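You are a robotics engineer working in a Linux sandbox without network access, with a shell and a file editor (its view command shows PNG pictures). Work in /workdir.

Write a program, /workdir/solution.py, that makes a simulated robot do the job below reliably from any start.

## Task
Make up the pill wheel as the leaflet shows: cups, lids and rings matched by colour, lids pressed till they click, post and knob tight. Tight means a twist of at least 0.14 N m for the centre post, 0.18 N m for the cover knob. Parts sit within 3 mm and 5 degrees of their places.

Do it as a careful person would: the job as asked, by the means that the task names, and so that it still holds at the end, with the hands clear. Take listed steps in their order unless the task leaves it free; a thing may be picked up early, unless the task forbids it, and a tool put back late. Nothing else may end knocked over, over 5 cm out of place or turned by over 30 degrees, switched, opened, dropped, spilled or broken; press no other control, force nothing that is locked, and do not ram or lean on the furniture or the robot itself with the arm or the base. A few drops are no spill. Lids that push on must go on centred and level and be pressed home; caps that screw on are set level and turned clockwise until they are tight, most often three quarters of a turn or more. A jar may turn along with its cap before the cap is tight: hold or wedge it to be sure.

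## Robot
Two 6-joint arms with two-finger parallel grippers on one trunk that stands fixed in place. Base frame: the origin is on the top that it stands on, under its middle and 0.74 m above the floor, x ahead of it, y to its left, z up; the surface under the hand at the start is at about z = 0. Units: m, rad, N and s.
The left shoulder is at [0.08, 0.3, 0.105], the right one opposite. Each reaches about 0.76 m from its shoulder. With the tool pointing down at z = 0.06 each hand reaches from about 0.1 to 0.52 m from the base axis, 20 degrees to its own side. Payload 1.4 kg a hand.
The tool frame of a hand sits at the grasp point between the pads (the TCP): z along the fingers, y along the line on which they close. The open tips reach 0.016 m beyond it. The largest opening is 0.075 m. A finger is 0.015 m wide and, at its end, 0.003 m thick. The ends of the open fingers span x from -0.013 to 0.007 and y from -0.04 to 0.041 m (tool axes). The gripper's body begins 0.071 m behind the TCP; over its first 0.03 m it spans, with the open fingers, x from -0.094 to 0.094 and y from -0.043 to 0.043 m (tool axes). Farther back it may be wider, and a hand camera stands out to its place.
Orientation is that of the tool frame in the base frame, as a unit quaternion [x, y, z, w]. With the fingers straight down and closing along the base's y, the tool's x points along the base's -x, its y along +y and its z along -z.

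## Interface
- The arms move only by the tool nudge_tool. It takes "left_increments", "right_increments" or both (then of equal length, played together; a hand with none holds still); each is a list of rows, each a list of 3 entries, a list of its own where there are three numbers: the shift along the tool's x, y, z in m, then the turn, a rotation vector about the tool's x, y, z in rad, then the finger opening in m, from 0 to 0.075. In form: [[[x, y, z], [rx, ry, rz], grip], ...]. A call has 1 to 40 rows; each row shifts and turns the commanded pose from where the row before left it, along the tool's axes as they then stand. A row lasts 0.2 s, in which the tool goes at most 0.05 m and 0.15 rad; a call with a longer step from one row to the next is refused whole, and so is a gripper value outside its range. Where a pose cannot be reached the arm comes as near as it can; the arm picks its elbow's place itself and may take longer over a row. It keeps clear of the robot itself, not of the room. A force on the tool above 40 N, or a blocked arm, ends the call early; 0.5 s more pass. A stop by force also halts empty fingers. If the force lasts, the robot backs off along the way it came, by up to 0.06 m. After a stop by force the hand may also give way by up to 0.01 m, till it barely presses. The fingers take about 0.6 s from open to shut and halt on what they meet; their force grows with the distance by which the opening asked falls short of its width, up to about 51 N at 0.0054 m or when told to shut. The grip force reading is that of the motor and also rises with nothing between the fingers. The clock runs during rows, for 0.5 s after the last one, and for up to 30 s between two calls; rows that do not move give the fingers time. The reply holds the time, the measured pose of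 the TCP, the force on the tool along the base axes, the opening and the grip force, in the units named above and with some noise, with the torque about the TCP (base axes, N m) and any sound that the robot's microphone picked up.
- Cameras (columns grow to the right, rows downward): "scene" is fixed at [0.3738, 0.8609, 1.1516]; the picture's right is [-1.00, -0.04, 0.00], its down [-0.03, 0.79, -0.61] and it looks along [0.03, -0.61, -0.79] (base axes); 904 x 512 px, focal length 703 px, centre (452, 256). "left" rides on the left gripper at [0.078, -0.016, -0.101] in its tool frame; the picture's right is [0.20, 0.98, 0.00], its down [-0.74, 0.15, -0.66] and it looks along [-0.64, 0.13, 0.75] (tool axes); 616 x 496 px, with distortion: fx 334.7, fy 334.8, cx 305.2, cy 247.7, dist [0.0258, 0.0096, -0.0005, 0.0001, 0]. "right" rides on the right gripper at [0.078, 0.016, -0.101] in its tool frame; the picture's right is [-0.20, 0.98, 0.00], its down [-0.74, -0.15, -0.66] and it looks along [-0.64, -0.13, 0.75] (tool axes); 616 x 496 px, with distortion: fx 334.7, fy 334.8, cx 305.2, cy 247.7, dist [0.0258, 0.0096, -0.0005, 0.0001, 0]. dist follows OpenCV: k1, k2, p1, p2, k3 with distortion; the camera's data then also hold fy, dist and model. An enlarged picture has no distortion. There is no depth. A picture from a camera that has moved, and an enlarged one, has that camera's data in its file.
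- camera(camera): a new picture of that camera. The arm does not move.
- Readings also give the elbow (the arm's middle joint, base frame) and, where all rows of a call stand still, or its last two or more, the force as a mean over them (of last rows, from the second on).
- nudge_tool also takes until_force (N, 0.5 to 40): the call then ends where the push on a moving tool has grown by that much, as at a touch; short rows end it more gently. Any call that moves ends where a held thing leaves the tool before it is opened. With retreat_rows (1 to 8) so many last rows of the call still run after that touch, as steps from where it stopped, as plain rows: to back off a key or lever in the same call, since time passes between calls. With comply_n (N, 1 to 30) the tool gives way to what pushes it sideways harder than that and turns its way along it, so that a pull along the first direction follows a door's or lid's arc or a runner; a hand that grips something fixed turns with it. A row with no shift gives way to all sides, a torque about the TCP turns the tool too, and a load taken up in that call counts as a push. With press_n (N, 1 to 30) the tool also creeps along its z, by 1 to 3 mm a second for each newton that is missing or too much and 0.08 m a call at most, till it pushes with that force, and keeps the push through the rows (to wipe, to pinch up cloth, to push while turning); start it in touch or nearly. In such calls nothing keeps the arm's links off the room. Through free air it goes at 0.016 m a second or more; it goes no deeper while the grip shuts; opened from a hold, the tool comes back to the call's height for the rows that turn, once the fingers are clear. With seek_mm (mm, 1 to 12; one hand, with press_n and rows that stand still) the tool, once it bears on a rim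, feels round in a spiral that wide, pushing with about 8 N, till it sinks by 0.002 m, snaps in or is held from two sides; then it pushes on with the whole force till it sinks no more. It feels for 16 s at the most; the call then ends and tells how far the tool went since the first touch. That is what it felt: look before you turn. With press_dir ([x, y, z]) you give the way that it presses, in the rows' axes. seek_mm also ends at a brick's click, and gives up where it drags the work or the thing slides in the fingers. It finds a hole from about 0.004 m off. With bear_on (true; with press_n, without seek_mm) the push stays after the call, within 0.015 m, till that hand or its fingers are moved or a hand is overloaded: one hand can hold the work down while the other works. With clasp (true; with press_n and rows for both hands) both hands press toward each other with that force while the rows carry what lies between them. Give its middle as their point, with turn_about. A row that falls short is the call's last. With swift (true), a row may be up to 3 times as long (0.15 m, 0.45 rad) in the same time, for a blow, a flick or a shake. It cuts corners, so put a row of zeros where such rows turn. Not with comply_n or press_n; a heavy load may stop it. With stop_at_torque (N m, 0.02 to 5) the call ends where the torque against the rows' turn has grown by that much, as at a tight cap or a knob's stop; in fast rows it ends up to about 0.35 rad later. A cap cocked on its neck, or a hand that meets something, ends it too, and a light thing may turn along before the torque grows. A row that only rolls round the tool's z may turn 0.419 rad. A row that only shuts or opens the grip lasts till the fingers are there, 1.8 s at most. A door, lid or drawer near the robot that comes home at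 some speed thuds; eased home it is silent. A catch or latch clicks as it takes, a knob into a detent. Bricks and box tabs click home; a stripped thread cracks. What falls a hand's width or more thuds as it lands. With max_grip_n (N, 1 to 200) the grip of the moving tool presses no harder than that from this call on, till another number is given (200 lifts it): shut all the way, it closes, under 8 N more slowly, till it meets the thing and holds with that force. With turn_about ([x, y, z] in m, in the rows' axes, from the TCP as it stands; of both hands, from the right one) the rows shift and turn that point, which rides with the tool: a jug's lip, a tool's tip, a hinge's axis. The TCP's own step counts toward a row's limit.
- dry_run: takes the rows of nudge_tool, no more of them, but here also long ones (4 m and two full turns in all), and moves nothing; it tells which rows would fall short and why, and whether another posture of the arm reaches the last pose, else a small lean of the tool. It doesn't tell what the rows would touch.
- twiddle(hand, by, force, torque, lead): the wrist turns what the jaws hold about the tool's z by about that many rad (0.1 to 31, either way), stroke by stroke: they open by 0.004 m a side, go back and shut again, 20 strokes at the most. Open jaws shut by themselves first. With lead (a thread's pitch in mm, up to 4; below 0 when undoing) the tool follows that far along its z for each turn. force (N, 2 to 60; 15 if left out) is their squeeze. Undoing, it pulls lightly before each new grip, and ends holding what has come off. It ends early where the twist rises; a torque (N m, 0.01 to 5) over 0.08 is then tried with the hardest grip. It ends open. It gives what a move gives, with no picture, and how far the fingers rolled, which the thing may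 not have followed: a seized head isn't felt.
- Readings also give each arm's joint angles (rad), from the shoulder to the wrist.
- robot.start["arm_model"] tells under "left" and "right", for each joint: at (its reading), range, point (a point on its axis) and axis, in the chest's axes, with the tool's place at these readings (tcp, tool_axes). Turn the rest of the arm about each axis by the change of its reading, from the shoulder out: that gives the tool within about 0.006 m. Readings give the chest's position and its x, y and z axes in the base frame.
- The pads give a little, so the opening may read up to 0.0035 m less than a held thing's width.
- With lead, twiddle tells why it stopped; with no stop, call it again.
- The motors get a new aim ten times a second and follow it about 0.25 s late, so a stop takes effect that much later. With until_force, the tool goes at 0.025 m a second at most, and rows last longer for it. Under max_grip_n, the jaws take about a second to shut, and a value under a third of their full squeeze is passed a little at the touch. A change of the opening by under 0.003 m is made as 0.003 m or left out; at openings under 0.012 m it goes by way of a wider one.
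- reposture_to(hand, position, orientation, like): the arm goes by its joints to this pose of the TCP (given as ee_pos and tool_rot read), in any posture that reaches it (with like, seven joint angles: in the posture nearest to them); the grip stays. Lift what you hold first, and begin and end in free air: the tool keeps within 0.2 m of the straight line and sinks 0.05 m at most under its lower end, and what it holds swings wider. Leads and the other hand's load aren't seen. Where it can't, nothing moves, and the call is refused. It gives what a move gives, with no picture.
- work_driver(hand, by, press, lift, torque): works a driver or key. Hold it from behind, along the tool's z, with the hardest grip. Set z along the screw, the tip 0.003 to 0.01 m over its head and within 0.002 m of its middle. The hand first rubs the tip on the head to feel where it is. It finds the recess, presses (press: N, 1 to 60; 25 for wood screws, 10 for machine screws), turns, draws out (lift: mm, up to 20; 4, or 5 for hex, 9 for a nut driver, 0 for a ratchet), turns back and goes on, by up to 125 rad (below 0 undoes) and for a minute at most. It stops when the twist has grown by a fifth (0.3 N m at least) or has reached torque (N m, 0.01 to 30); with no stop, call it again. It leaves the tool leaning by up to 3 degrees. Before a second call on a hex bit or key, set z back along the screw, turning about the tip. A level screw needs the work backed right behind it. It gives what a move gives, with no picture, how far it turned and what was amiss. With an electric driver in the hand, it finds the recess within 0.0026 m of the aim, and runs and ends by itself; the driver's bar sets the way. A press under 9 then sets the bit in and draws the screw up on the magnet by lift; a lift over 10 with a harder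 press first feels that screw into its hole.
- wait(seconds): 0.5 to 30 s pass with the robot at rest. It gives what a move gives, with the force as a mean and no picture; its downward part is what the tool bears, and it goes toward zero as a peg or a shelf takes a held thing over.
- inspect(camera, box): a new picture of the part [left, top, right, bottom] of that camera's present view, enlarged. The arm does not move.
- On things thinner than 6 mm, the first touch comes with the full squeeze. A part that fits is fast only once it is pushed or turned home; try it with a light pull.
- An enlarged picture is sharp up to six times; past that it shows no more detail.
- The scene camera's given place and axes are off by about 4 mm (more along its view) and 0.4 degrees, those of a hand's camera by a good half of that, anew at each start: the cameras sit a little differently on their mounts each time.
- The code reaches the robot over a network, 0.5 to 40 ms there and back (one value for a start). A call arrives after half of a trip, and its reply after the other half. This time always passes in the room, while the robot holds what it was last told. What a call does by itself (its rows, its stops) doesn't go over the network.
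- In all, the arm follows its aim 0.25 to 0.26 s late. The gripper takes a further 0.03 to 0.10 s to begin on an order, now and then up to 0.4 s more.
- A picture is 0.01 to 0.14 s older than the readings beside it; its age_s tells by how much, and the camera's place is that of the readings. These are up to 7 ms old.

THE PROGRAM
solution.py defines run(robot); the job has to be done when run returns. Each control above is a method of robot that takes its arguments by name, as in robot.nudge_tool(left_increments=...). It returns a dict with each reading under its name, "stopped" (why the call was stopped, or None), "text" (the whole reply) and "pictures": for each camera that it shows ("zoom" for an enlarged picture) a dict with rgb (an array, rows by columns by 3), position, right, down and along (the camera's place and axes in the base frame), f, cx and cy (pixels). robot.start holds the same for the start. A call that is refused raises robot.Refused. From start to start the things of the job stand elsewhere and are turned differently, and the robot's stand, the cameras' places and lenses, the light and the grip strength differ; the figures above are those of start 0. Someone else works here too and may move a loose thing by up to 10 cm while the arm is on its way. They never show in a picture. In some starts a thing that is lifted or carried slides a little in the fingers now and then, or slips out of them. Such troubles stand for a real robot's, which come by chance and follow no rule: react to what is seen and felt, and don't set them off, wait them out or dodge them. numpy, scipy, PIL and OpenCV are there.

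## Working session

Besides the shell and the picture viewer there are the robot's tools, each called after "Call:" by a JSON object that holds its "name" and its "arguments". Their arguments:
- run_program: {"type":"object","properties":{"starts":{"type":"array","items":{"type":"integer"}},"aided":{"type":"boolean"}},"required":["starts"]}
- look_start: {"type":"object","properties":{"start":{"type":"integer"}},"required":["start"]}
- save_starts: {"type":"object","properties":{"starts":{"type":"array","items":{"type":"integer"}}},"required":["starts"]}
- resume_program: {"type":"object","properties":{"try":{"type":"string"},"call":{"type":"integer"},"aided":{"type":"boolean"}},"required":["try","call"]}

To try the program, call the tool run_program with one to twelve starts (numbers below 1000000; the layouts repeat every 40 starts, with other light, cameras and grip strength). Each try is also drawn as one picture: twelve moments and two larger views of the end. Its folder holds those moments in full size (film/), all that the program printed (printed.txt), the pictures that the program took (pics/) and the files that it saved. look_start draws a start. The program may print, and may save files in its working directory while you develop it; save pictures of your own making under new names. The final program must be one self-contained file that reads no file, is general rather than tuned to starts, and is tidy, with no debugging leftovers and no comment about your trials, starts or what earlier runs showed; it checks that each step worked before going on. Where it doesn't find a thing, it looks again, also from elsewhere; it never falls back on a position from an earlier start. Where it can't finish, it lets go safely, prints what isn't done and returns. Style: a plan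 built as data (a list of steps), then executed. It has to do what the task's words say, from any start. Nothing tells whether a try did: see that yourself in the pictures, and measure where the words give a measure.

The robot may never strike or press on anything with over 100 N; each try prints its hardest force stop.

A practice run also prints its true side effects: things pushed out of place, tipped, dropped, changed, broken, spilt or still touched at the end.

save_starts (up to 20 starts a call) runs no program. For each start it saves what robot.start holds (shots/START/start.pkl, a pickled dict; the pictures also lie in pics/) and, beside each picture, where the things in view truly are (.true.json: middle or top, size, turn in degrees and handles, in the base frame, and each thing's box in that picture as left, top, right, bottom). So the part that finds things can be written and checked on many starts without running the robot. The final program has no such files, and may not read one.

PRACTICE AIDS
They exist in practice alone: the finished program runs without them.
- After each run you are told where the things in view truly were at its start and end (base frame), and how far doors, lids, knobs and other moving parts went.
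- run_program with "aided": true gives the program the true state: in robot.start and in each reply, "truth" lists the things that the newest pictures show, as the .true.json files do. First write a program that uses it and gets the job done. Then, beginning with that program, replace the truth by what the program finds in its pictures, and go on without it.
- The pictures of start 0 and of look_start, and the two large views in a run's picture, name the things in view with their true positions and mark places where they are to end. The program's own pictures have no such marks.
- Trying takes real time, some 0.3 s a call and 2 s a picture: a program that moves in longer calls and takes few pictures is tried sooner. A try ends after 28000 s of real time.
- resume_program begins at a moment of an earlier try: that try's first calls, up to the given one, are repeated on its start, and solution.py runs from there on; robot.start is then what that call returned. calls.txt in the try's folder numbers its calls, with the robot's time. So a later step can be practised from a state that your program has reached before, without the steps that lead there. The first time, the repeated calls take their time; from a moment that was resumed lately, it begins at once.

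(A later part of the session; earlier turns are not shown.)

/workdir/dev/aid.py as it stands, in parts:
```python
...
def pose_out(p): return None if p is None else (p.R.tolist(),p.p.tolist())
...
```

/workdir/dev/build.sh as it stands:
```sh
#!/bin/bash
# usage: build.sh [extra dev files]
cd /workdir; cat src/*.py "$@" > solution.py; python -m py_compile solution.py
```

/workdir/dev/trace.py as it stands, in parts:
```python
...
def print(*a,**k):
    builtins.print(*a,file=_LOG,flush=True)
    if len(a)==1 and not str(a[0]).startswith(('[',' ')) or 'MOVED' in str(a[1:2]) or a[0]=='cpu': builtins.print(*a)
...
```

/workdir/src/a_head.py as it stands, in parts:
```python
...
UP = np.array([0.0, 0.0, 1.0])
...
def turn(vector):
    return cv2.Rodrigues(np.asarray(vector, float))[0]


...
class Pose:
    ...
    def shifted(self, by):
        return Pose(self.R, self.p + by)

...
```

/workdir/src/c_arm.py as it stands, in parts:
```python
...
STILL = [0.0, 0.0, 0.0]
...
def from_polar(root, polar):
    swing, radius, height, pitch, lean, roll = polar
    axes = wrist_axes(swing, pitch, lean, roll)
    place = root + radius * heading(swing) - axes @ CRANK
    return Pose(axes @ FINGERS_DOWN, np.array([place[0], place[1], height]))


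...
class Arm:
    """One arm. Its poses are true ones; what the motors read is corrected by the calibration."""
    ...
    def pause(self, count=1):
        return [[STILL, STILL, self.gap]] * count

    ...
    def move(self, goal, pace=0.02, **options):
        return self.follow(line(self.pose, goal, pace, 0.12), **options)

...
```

View /workdir/view/a.png

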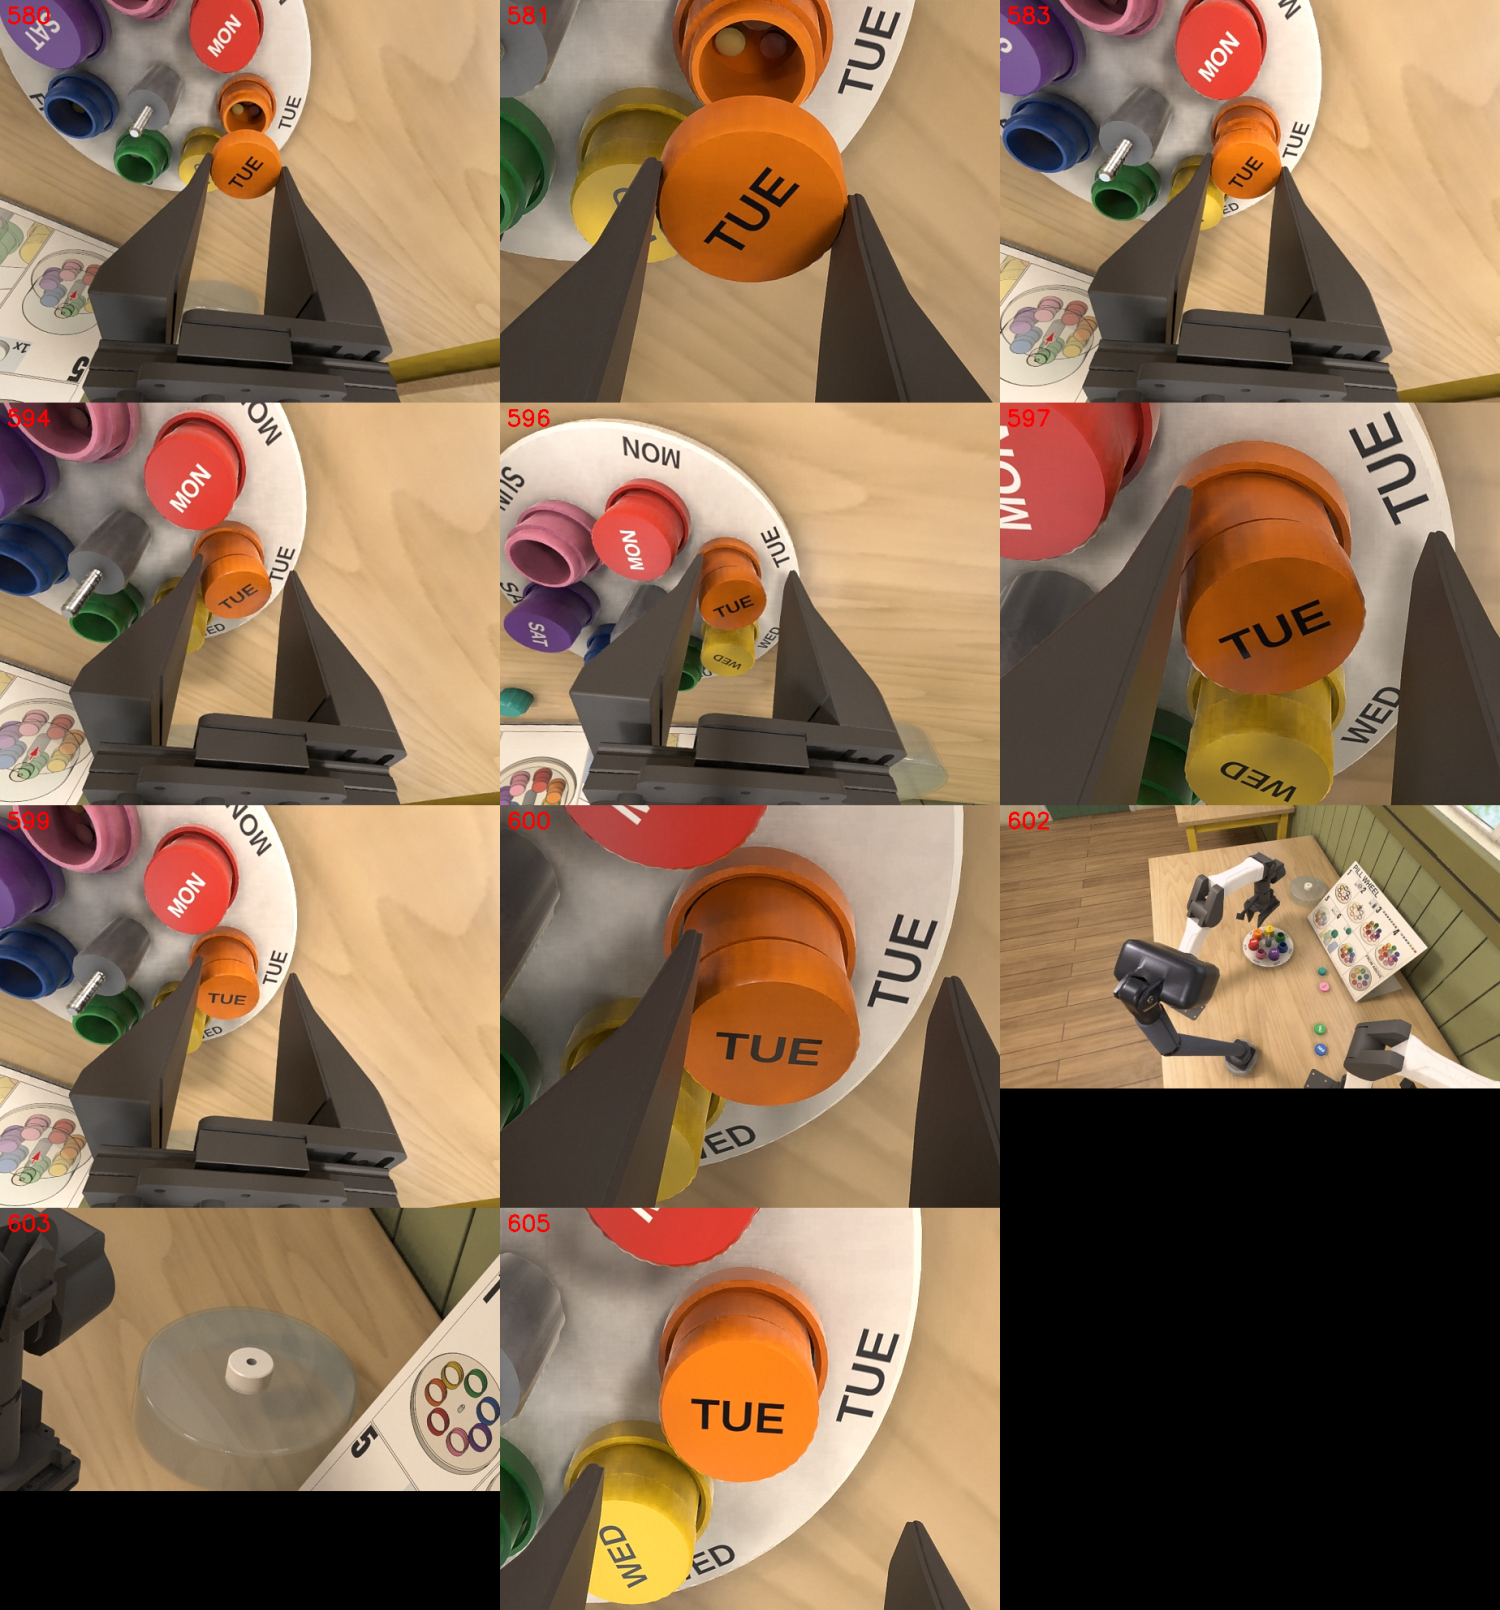

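```bash
cd /workdir; python dev/sh.py 022_start11 3 761-796; cp view/a.png view/b.png; python dev/sh.py 022_start3 2 406 432 408 415
```

```text
(no output)
```

View /workdir/view/b.png

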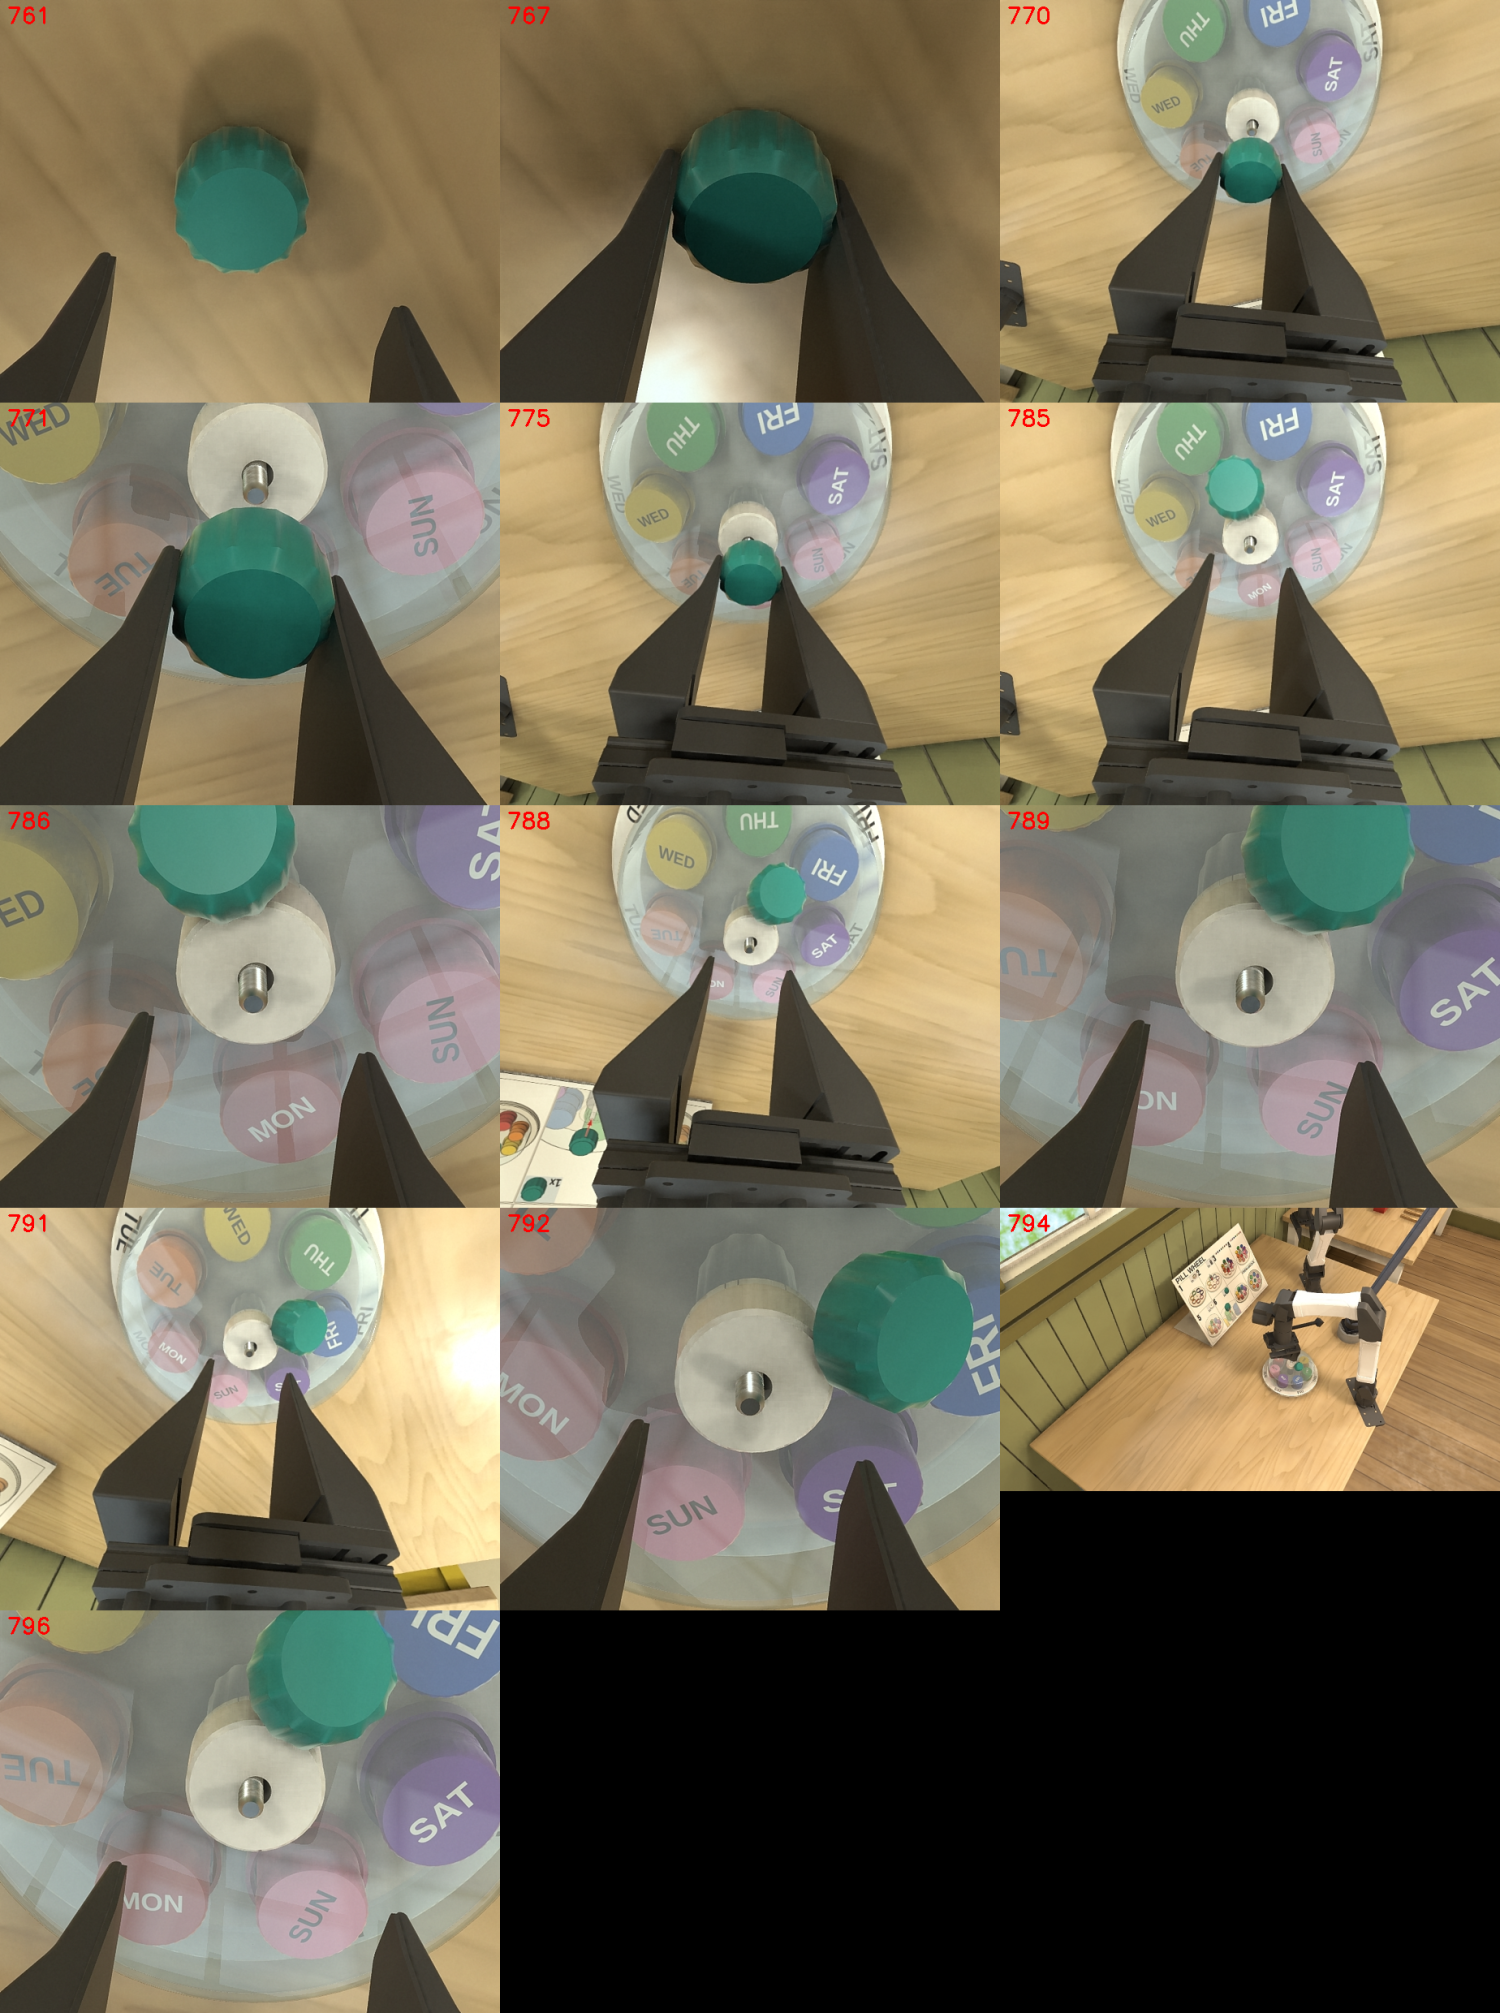

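View /workdir/view/a.png

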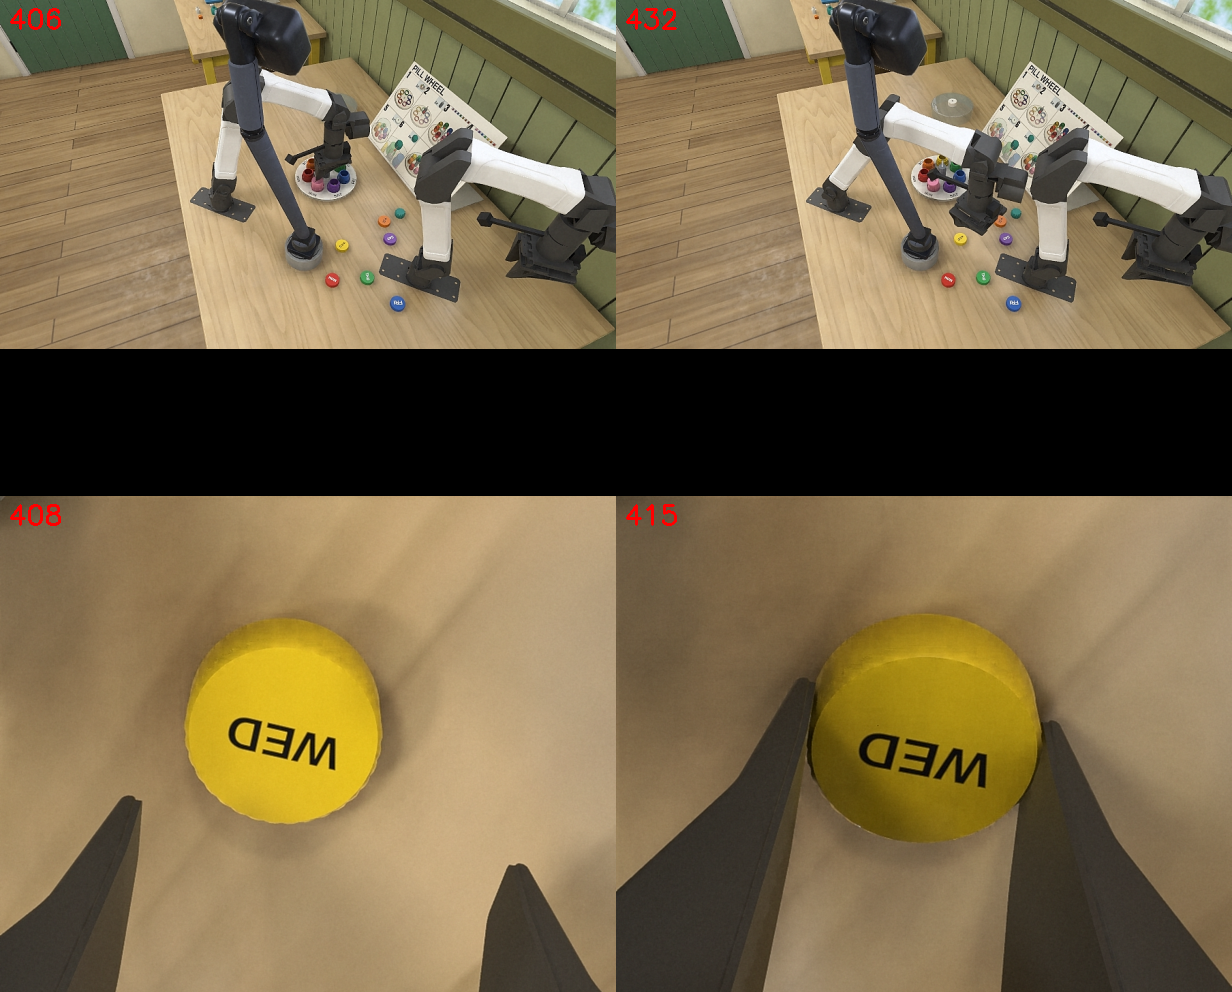

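```bash
cd /workdir; python dev/sh.py 022_start3 3 396-403 432 470-500; cp view/a.png view/b.png; grep -n -B3 -A3 "track failed" runs/022_start25/trace.txt | cut -c1-150 | head -40; grep -c "track failed" runs/022*/trace.txt; python dev/sh.py 022_start0 3 528-549; ls runs/022_start3/film
```

```text
217-[ 627  907.4s]    -> rest [-1.14  0.68  2.83]
218-[ 631  909.9s]    -> height 1.3 truth [0.037, 0.048] 0
219-[ 631  909.9s] press_home yellow lid
220:[ 634  916.4s]    -> track failed
221-[ 634  916.4s]  refind_wheel left
222-press the yellow lid home: the wheel is not where it was
223-[ 638  916.4s] recover
--
225-[ 641  921.1s]   search [0.42 0.12 0.  ]
226-[ 656  939.7s]    -> missing []
227-[ 656  939.7s] press_home yellow lid
228:[ 659  944.0s]    -> track failed
229-[ 659  944.0s]  refind_wheel left
230-press the yellow lid home: the wheel is not where it was
231-[ 663  944.0s] recover
--
233-[ 665  947.4s]   search [0.42 0.12 0.  ]
234-[ 673  960.9s]    -> missing []
235-[ 673  960.9s] press_home yellow lid
236:[ 676  965.5s]    -> track failed
237-[ 676  965.5s]  refind_wheel left
238-press the yellow lid home: the wheel is not where it was
239-[ 680  965.5s] recover
--
241-[ 682  968.9s]   search [0.42 0.12 0.  ]
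242-[ 690  982.3s]    -> missing []
243-[ 690  982.3s] press_home yellow lid
244:[ 693  987.1s]    -> track failed
245-[ 693  987.1s]  refind_wheel left
246-press the yellow lid home: the wheel is not where it was
247-[ 697  987.1s] recover
runs/022_start0/trace.txt:4
runs/022_start11/trace.txt:0
runs/022_start16/trace.txt:0
runs/022_start22/trace.txt:0
runs/022_start25/trace.txt:4
runs/022_start3/trace.txt:0
runs/022_start31/trace.txt:1
runs/022_start5/trace.txt:0
00_0s.png
01_12s.png
02_53s.png
03_108s.png
04_166s.png
05_239s.png
06_347s.png
07_438s.png
08_525s.png
09_593s.png
10_660s.png
11_749s.png
```

View /workdir/view/a.png

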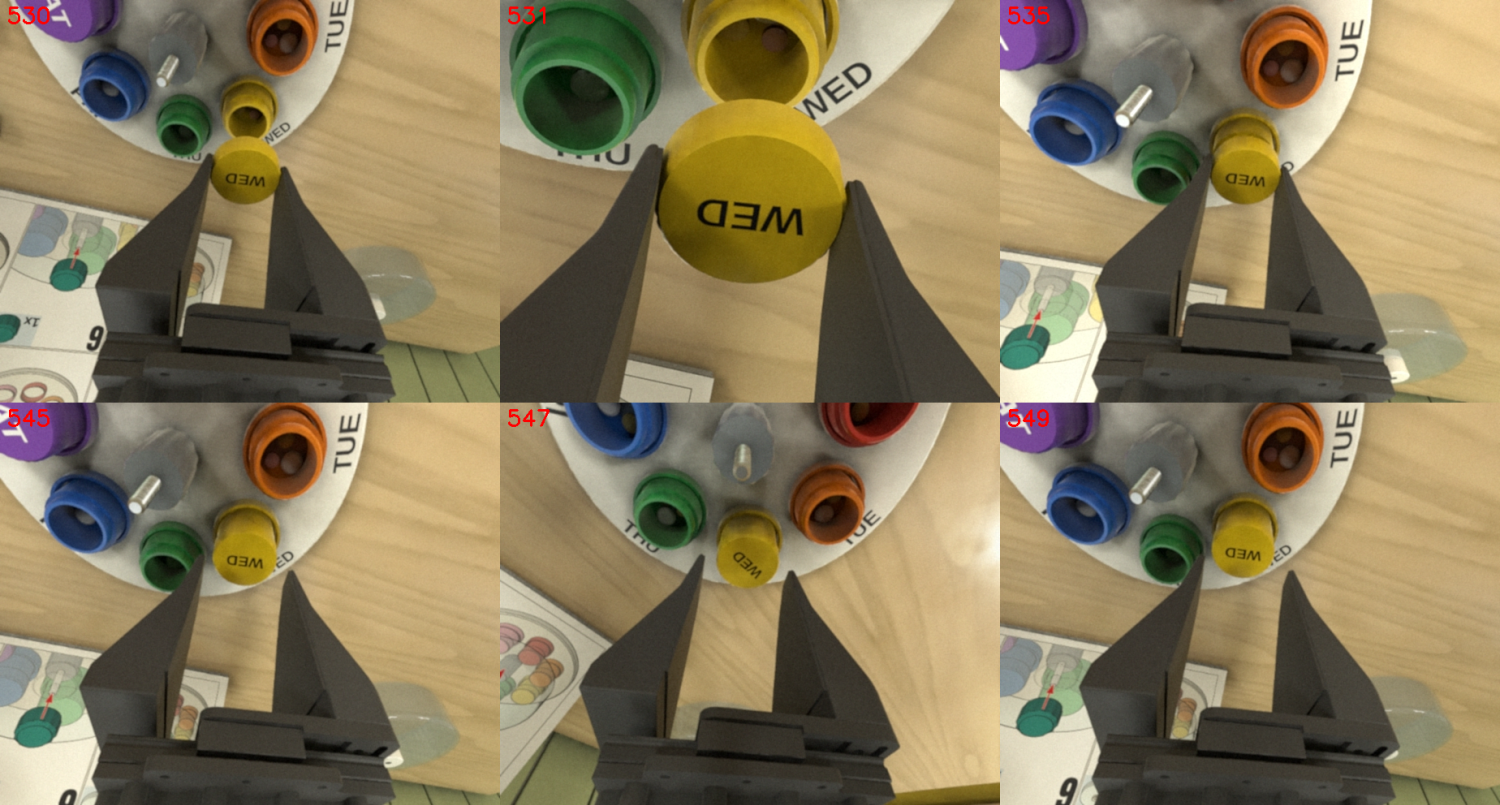

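View /workdir/view/b.png

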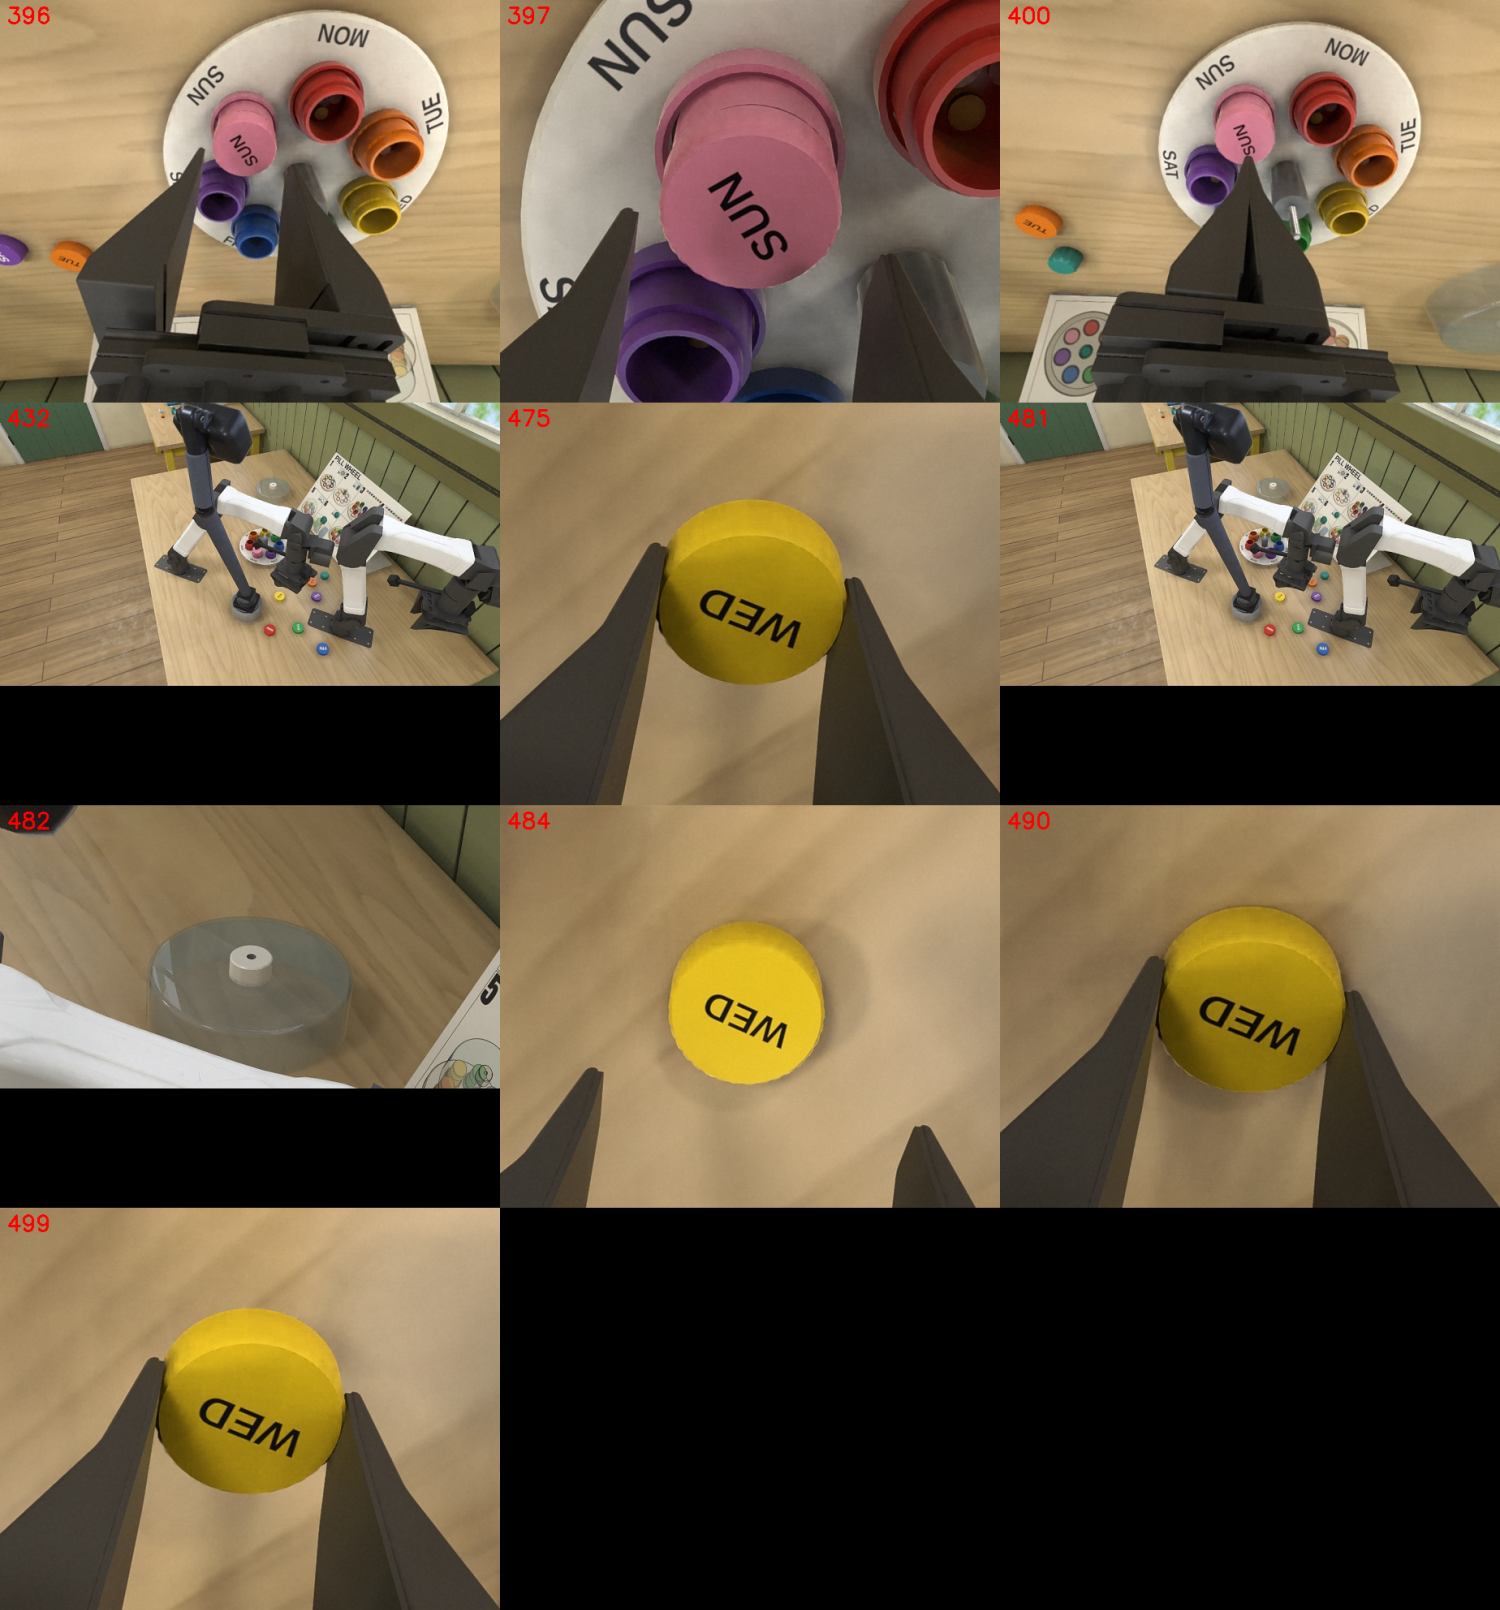

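```bash
cd /workdir; sed -n 158,215p runs/022_start3/trace.txt | cut -c1-150 | grep -v "out of reach"; python - <<'EOF'
from PIL import Image
import numpy as np,glob
fs=sorted(glob.glob('/workdir/runs/022_start3/film/*.png'))[-3:]
ims=[Image.open(f).convert('RGB') for f in fs]; print(ims[0].size)
EOF
```

```text
set the yellow lid on: the left arm falls short
[ 446  648.1s] recover
[ 448  650.0s]  set_down left P[0. 0. 0.]t0
[ 456  659.7s] place yellow lid
[ 458  659.7s]  take left yellow lid (4.5892 0.0000 0.0000)
[ 460  661.5s]     -> pin yellow lid shift [-0.88  0.39  0.87] share 1.00 hollow 0.99
[ 464  665.5s]     -> lower gap 10 res 0.38 [[0,-1,1],[0,1,-1],[0,0,1],[0,0,0]]
[ 467  669.5s]    -> yellow lid: off [ -7.31   5.45 -14.63] tilt 0/0 open 0.0348 seen [ 0.19 -0.01 -0.04]
[ 467  669.5s]  set_on yellow lid
set the yellow lid on: the left arm falls short
[ 471  675.3s] recover
[ 473  677.2s]  set_down left P[0. 0. 0.]t0
[ 480  686.2s] place yellow lid
[ 482  686.2s]  take left yellow lid (4.5881 0.0000 0.0000)
[ 484  688.2s]     -> pin yellow lid shift [-0.78 -0.2   1.15] share 1.00 hollow 0.99
[ 488  692.2s]     -> lower gap 10 res 0.38 [[0,-1,0],[1,1,0],[0,0,-1],[0,0,0]]
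[ 491  696.2s]    -> yellow lid: off [ -7.66   6.05 -13.35] tilt 0/0 open 0.0348 seen [-0.41 -0.01 -0.2 ]
[ 491  696.2s]  set_on yellow lid
set the yellow lid on: the left arm falls short
[ 495  700.6s] recover
[ 497  702.5s]  set_down left P[0. 0. 0.]t0
[ 504  711.4s] place yellow lid
[ 506  711.4s]  take left yellow lid (4.5888 0.0000 0.0000)
[ 508  713.2s]     -> pin yellow lid shift [-0.5  -0.94  1.1 ] share 1.00 hollow 0.99
[ 512  717.2s]     -> lower gap 10 res 0.38 [[-1,0,0],[2,0,2],[-1,0,-2],[-1,0,-1]]
[ 515  721.0s]    -> yellow lid: off [ -8.07   4.92 -12.4 ] tilt 0/0 open 0.0348 seen [ 0.87 -0.05 -0.01]
[ 515  721.0s]  set_on yellow lid
set the yellow lid on: the left arm falls short
[ 521  728.9s] set_down left P[0. 0. 0.]t0
Not done: set the yellow lid on, press the yellow lid home, set the red lid on, press the red lid home, set the green lid on, press the green lid home
cpu 49 calls 530 time 748.8
(640, 400)
```

```bash
cd /workdir; ls runs/022_start3/pics | sed -n 1,8p; cat dev/res.sh; cat dev/e11.py | head -30; cat > dev/e12.py <<'EOF'
import json
def run(robot):
    arm=Arm(robot,'left'); rng=np.random.default_rng(1); log=[]; cmd=[arm.reading]
    play=arm.play
    def p2(rows,**o):
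        for sh,rv,g in rows: cmd[0]=cmd[0]@Pose(turn(rv),np.array(sh))
        r=play(rows,**o)
        log.append(dict(cmd=pose_out(cmd[0]),read=pose_out(arm.reading),q=arm.reply['left_joint angles'],n=len(rows),tag=TAG[0])); return r
    arm.play=p2; TAG=['go']
    for swing,r,roll in ((0.3,0.3,0.0),(0.3,0.45,0.0),(0.5,0.38,1.4)):
        home=from_polar(arm.root,[swing,r,0.13,0,0,roll]); TAG[0]='go'; arm.move(home)
        for k in range(14):
            goal=home.shifted(rng.uniform(-1,1,3)*0.006)
            TAG[0]='first'; arm.move(goal)
            for i in range(4): TAG[0]='fix'; arm.move(goal)
            if k%3==0: TAG[0]='wait'; arm.play(arm.pause(3))
            if k%2==0:
                for i in range(3): TAG[0]='down'; arm.play([[(arm.reading.R.T@-UP*0.003).tolist(),STILL,arm.gap]]+arm.pause())
    json.dump(log,open('log.json','w'))
EOF
dev/build.sh dev/aid.py dev/e12.py
```

```text
000_left.json
000_left.png
000_right.json
000_right.png
000_scene.json
000_scene.png
001_scene.json
001_scene.png
#!/bin/bash
# usage: res.sh checkpoint-file dev-file...
cd /workdir; ck=$1; shift; (cat src/*.py dev/aid.py; echo "CK=$(cat $ck)"; cat "$@") > solution.py; python -m py_compile solution.py
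def _run(robot):
    table=Table(robot); arm=table.left
    carry_out(table,preparation(table)[:2])
    # camera touching the table
    tip=np.array([0.001,0,0.016])
    def tip_pose(p,yaw,pitch): return Pose(facing(yaw,pitch),np.array(p)-facing(yaw,pitch)@tip)
    travel(table,arm,tip_pose([0.50,0.56,0.09],0.53,1.05))
    for z in (0.05,0.04,0.035,0.03,0.025,0.02,0.015,0.01):
        g=tip_pose([0.50,0.56,z],0.53,1.05); arm.move(g); arm.move(g); h=arm_balls(arm,arm.pose,arm.gap)[0]; show(arm,'z %.3f cam %.1f'%(z,(h[-1,2]-h[-1,3])*1000))
        if arm.reply['left_contact_force'][2]>14: break
    arm.move(above(arm.pose,0.07))
    # cover drag
    c=table.cover.pose.p; out=heading(bearing(c-arm.root)); yaw=bearing(out); arm.gap=0.03
    tshow('clear cover')
    for force in (3,6):
        robot.camera(camera='scene'); c=np.array(TRUTH['clear cover']['centre'])*[1,1,0]+(table.cover.pose.p-np.array(C0)*[1,1,0] if force>3 else 0) if force>3 else c
        if force==3: C0=TRUTH['clear cover']['centre']
        g=tip_pose(c-0.055*out+UP*0.05,yaw,1.0); travel(table,arm,above(g,0.03)); arm.settle(g,0.002); show(arm,'over roof')
        arm.press(force); show(arm,'pressed')
        arm.follow(line(arm.pose,arm.pose.shifted(-0.04*out),0.004,0.1),press_n=force,press_dir=(arm.pose.R.T@-UP).tolist()); show(arm,'dragged')
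        arm.move(arm.nearest(above(arm.pose,0.03))); robot.camera(camera='scene'); tshow('clear cover')
    # wheel drag
    out=heading(bearing(table.wheel.p-arm.root)); tshow('pill wheel base')
    g=tip_pose(table.wheel.p-0.088*out+UP*0.022,bearing(out),0.0); arm.gap=0.02; travel(table,arm,above(g,0.04)); arm.settle(g,0.002); arm.press(4); show(arm,'pressed')
    arm.follow(line(arm.pose,arm.pose.shifted(-0.03*out),0.004,0.1),press_n=4); show(arm,'dragged')
    arm.move(arm.nearest(above(arm.pose,0.05))); park(table,arm); robot.camera(camera='scene'); tshow('pill wheel base')
```

Call:
{"name": "run_program", "arguments": {"starts": [31,16], "aided": true}}

```text
start 31: the program ran to its end; ended at 300 s after 291 calls; force stops 0; side effects: none; picture: runs/023_start31/film.png
truly, at the start (base frame, m): pill wheel base middle [0.43, 0.146, 0.013], turned -141.0 degrees; red pill cup middle [0.603, 0.189, 0.014], turned 111.0 degrees; orange pill cup middle [0.354, 0.306, 0.014], turned 128.0 degrees; yellow pill cup middle [0.674, 0.366, 0.014], turned -71.0 degrees; green pill cup middle [0.488, 0.464, 0.014], turned 114.0 degrees; blue pill cup middle [0.474, 0.324, 0.014], turned -142.0 degrees; purple pill cup middle [0.573, 0.247, 0.014], turned 29.0 degrees; pink pill cup middle [0.564, 0.347, 0.014], turned 90.0 degrees; clear cover middle [0.786, 0.137, 0.029], turned -47.0 degrees; red cup lid middle [0.098, 0.05, 0.006], turned 128.0 degrees; orange cup lid middle [0.274, -0.099, 0.006], turned 54.0 degrees; yellow cup lid middle [0.258, 0.193, 0.006], turned 148.0 degrees; green cup lid middle [0.218, -0.171, 0.006], turned -156.0 degrees; blue cup lid middle [0.157, -0.2, 0.006], turned 79.0 degrees; purple cup lid middle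 [0.214, 0.078, 0.006], turned -78.0 degrees; pink cup lid middle [0.371, -0.121, 0.006], turned 153.0 degrees
truly, at the end (base frame, m): pill wheel base middle [0.43, 0.146, 0.013], turned -141.0 degrees; red pill cup middle [0.603, 0.189, 0.014], turned 111.0 degrees; orange pill cup middle [0.354, 0.306, 0.014], turned 128.0 degrees; yellow pill cup middle [0.674, 0.366, 0.014], turned -71.0 degrees; green pill cup middle [0.488, 0.464, 0.014], turned 114.0 degrees; blue pill cup middle [0.474, 0.324, 0.014], turned -142.0 degrees; purple pill cup middle [0.573, 0.247, 0.014], turned 29.0 degrees; pink pill cup middle [0.564, 0.347, 0.014], turned 90.0 degrees; clear cover middle [0.786, 0.137, 0.029], turned -47.0 degrees; red cup lid middle [0.098, 0.05, 0.006], turned 128.0 degrees; orange cup lid middle [0.274, -0.099, 0.006], turned 54.0 degrees; yellow cup lid middle [0.258, 0.193, 0.006], turned 148.0 degrees; green cup lid middle [0.218, -0.171, 0.006], turned -156.0 degrees; blue cup lid middle [0.157, -0.2, 0.006], turned 79.0 degrees; purple cup lid middle [0.214, 0.078, 0.006], turned -78.0 degrees; pink cup lid middle [0.371, -0.121, 0.006], turned 153.0 degrees

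start 16: the program ran to its end; ended at 268 s after 291 calls; force stops 0; side effects: none; picture: runs/023_start16/film.png
truly, at the start (base frame, m): pill wheel base middle [0.302, 0.26, 0.013], turned -89.0 degrees; red pill cup middle [0.223, 0.398, 0.014], turned -94.0 degrees; orange pill cup middle [0.163, 0.493, 0.014], turned -148.0 degrees; yellow pill cup middle [0.377, 0.57, 0.014], turned 132.0 degrees; green pill cup middle [0.208, 0.666, 0.014], turned -156.0 degrees; blue pill cup middle [0.366, 0.42, 0.014], turned 4.0 degrees; purple pill cup middle [0.307, 0.416, 0.014], turned 26.0 degrees; pink pill cup middle [0.309, 0.481, 0.014], turned -123.0 degrees; clear cover middle [0.542, 0.507, 0.029], turned -173.0 degrees; red cup lid middle [0.199, 0.07, 0.006], turned 100.0 degrees; orange cup lid middle [0.472, -0.048, 0.006], turned -32.0 degrees; yellow cup lid middle [0.254, 0.115, 0.006], turned 1.0 degrees; green cup lid middle [0.386, -0.007, 0.006], turned 14.0 degrees; blue cup lid middle [0.302, -0.188, 0.006], turned 177.0 degrees; purple cup lid middle [0.266, 0.005, 0.006], turned 113.0 degrees; pink cup lid middle [0.391, 0.08, 0.006], turned 53.0 degrees
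truly, at the end (base frame, m): pill wheel base middle [0.302, 0.26, 0.013], turned -89.0 degrees; red pill cup middle [0.223, 0.398, 0.014], turned -94.0 degrees; orange pill cup middle [0.163, 0.493, 0.014], turned -148.0 degrees; yellow pill cup middle [0.377, 0.57, 0.014], turned 132.0 degrees; green pill cup middle [0.208, 0.666, 0.014], turned -156.0 degrees; blue pill cup middle [0.366, 0.42, 0.014], turned 4.0 degrees; purple pill cup middle [0.307, 0.416, 0.014], turned 26.0 degrees; pink pill cup middle [0.309, 0.481, 0.014], turned -123.0 degrees; clear cover middle [0.542, 0.507, 0.029], turned -173.0 degrees; red cup lid middle [0.199, 0.07, 0.006], turned 100.0 degrees; orange cup lid middle [0.472, -0.048, 0.006], turned -32.0 degrees; yellow cup lid middle [0.254, 0.115, 0.006], turned 1.0 degrees; green cup lid middle [0.386, -0.007, 0.006], turned 14.0 degrees; blue cup lid middle [0.302, -0.188, 0.006], turned 177.0 degrees; purple cup lid middle [0.266, 0.005, 0.006], turned 113.0 degrees; pink cup lid middle [0.391, 0.08, 0.006], turned 53.0 degrees
```

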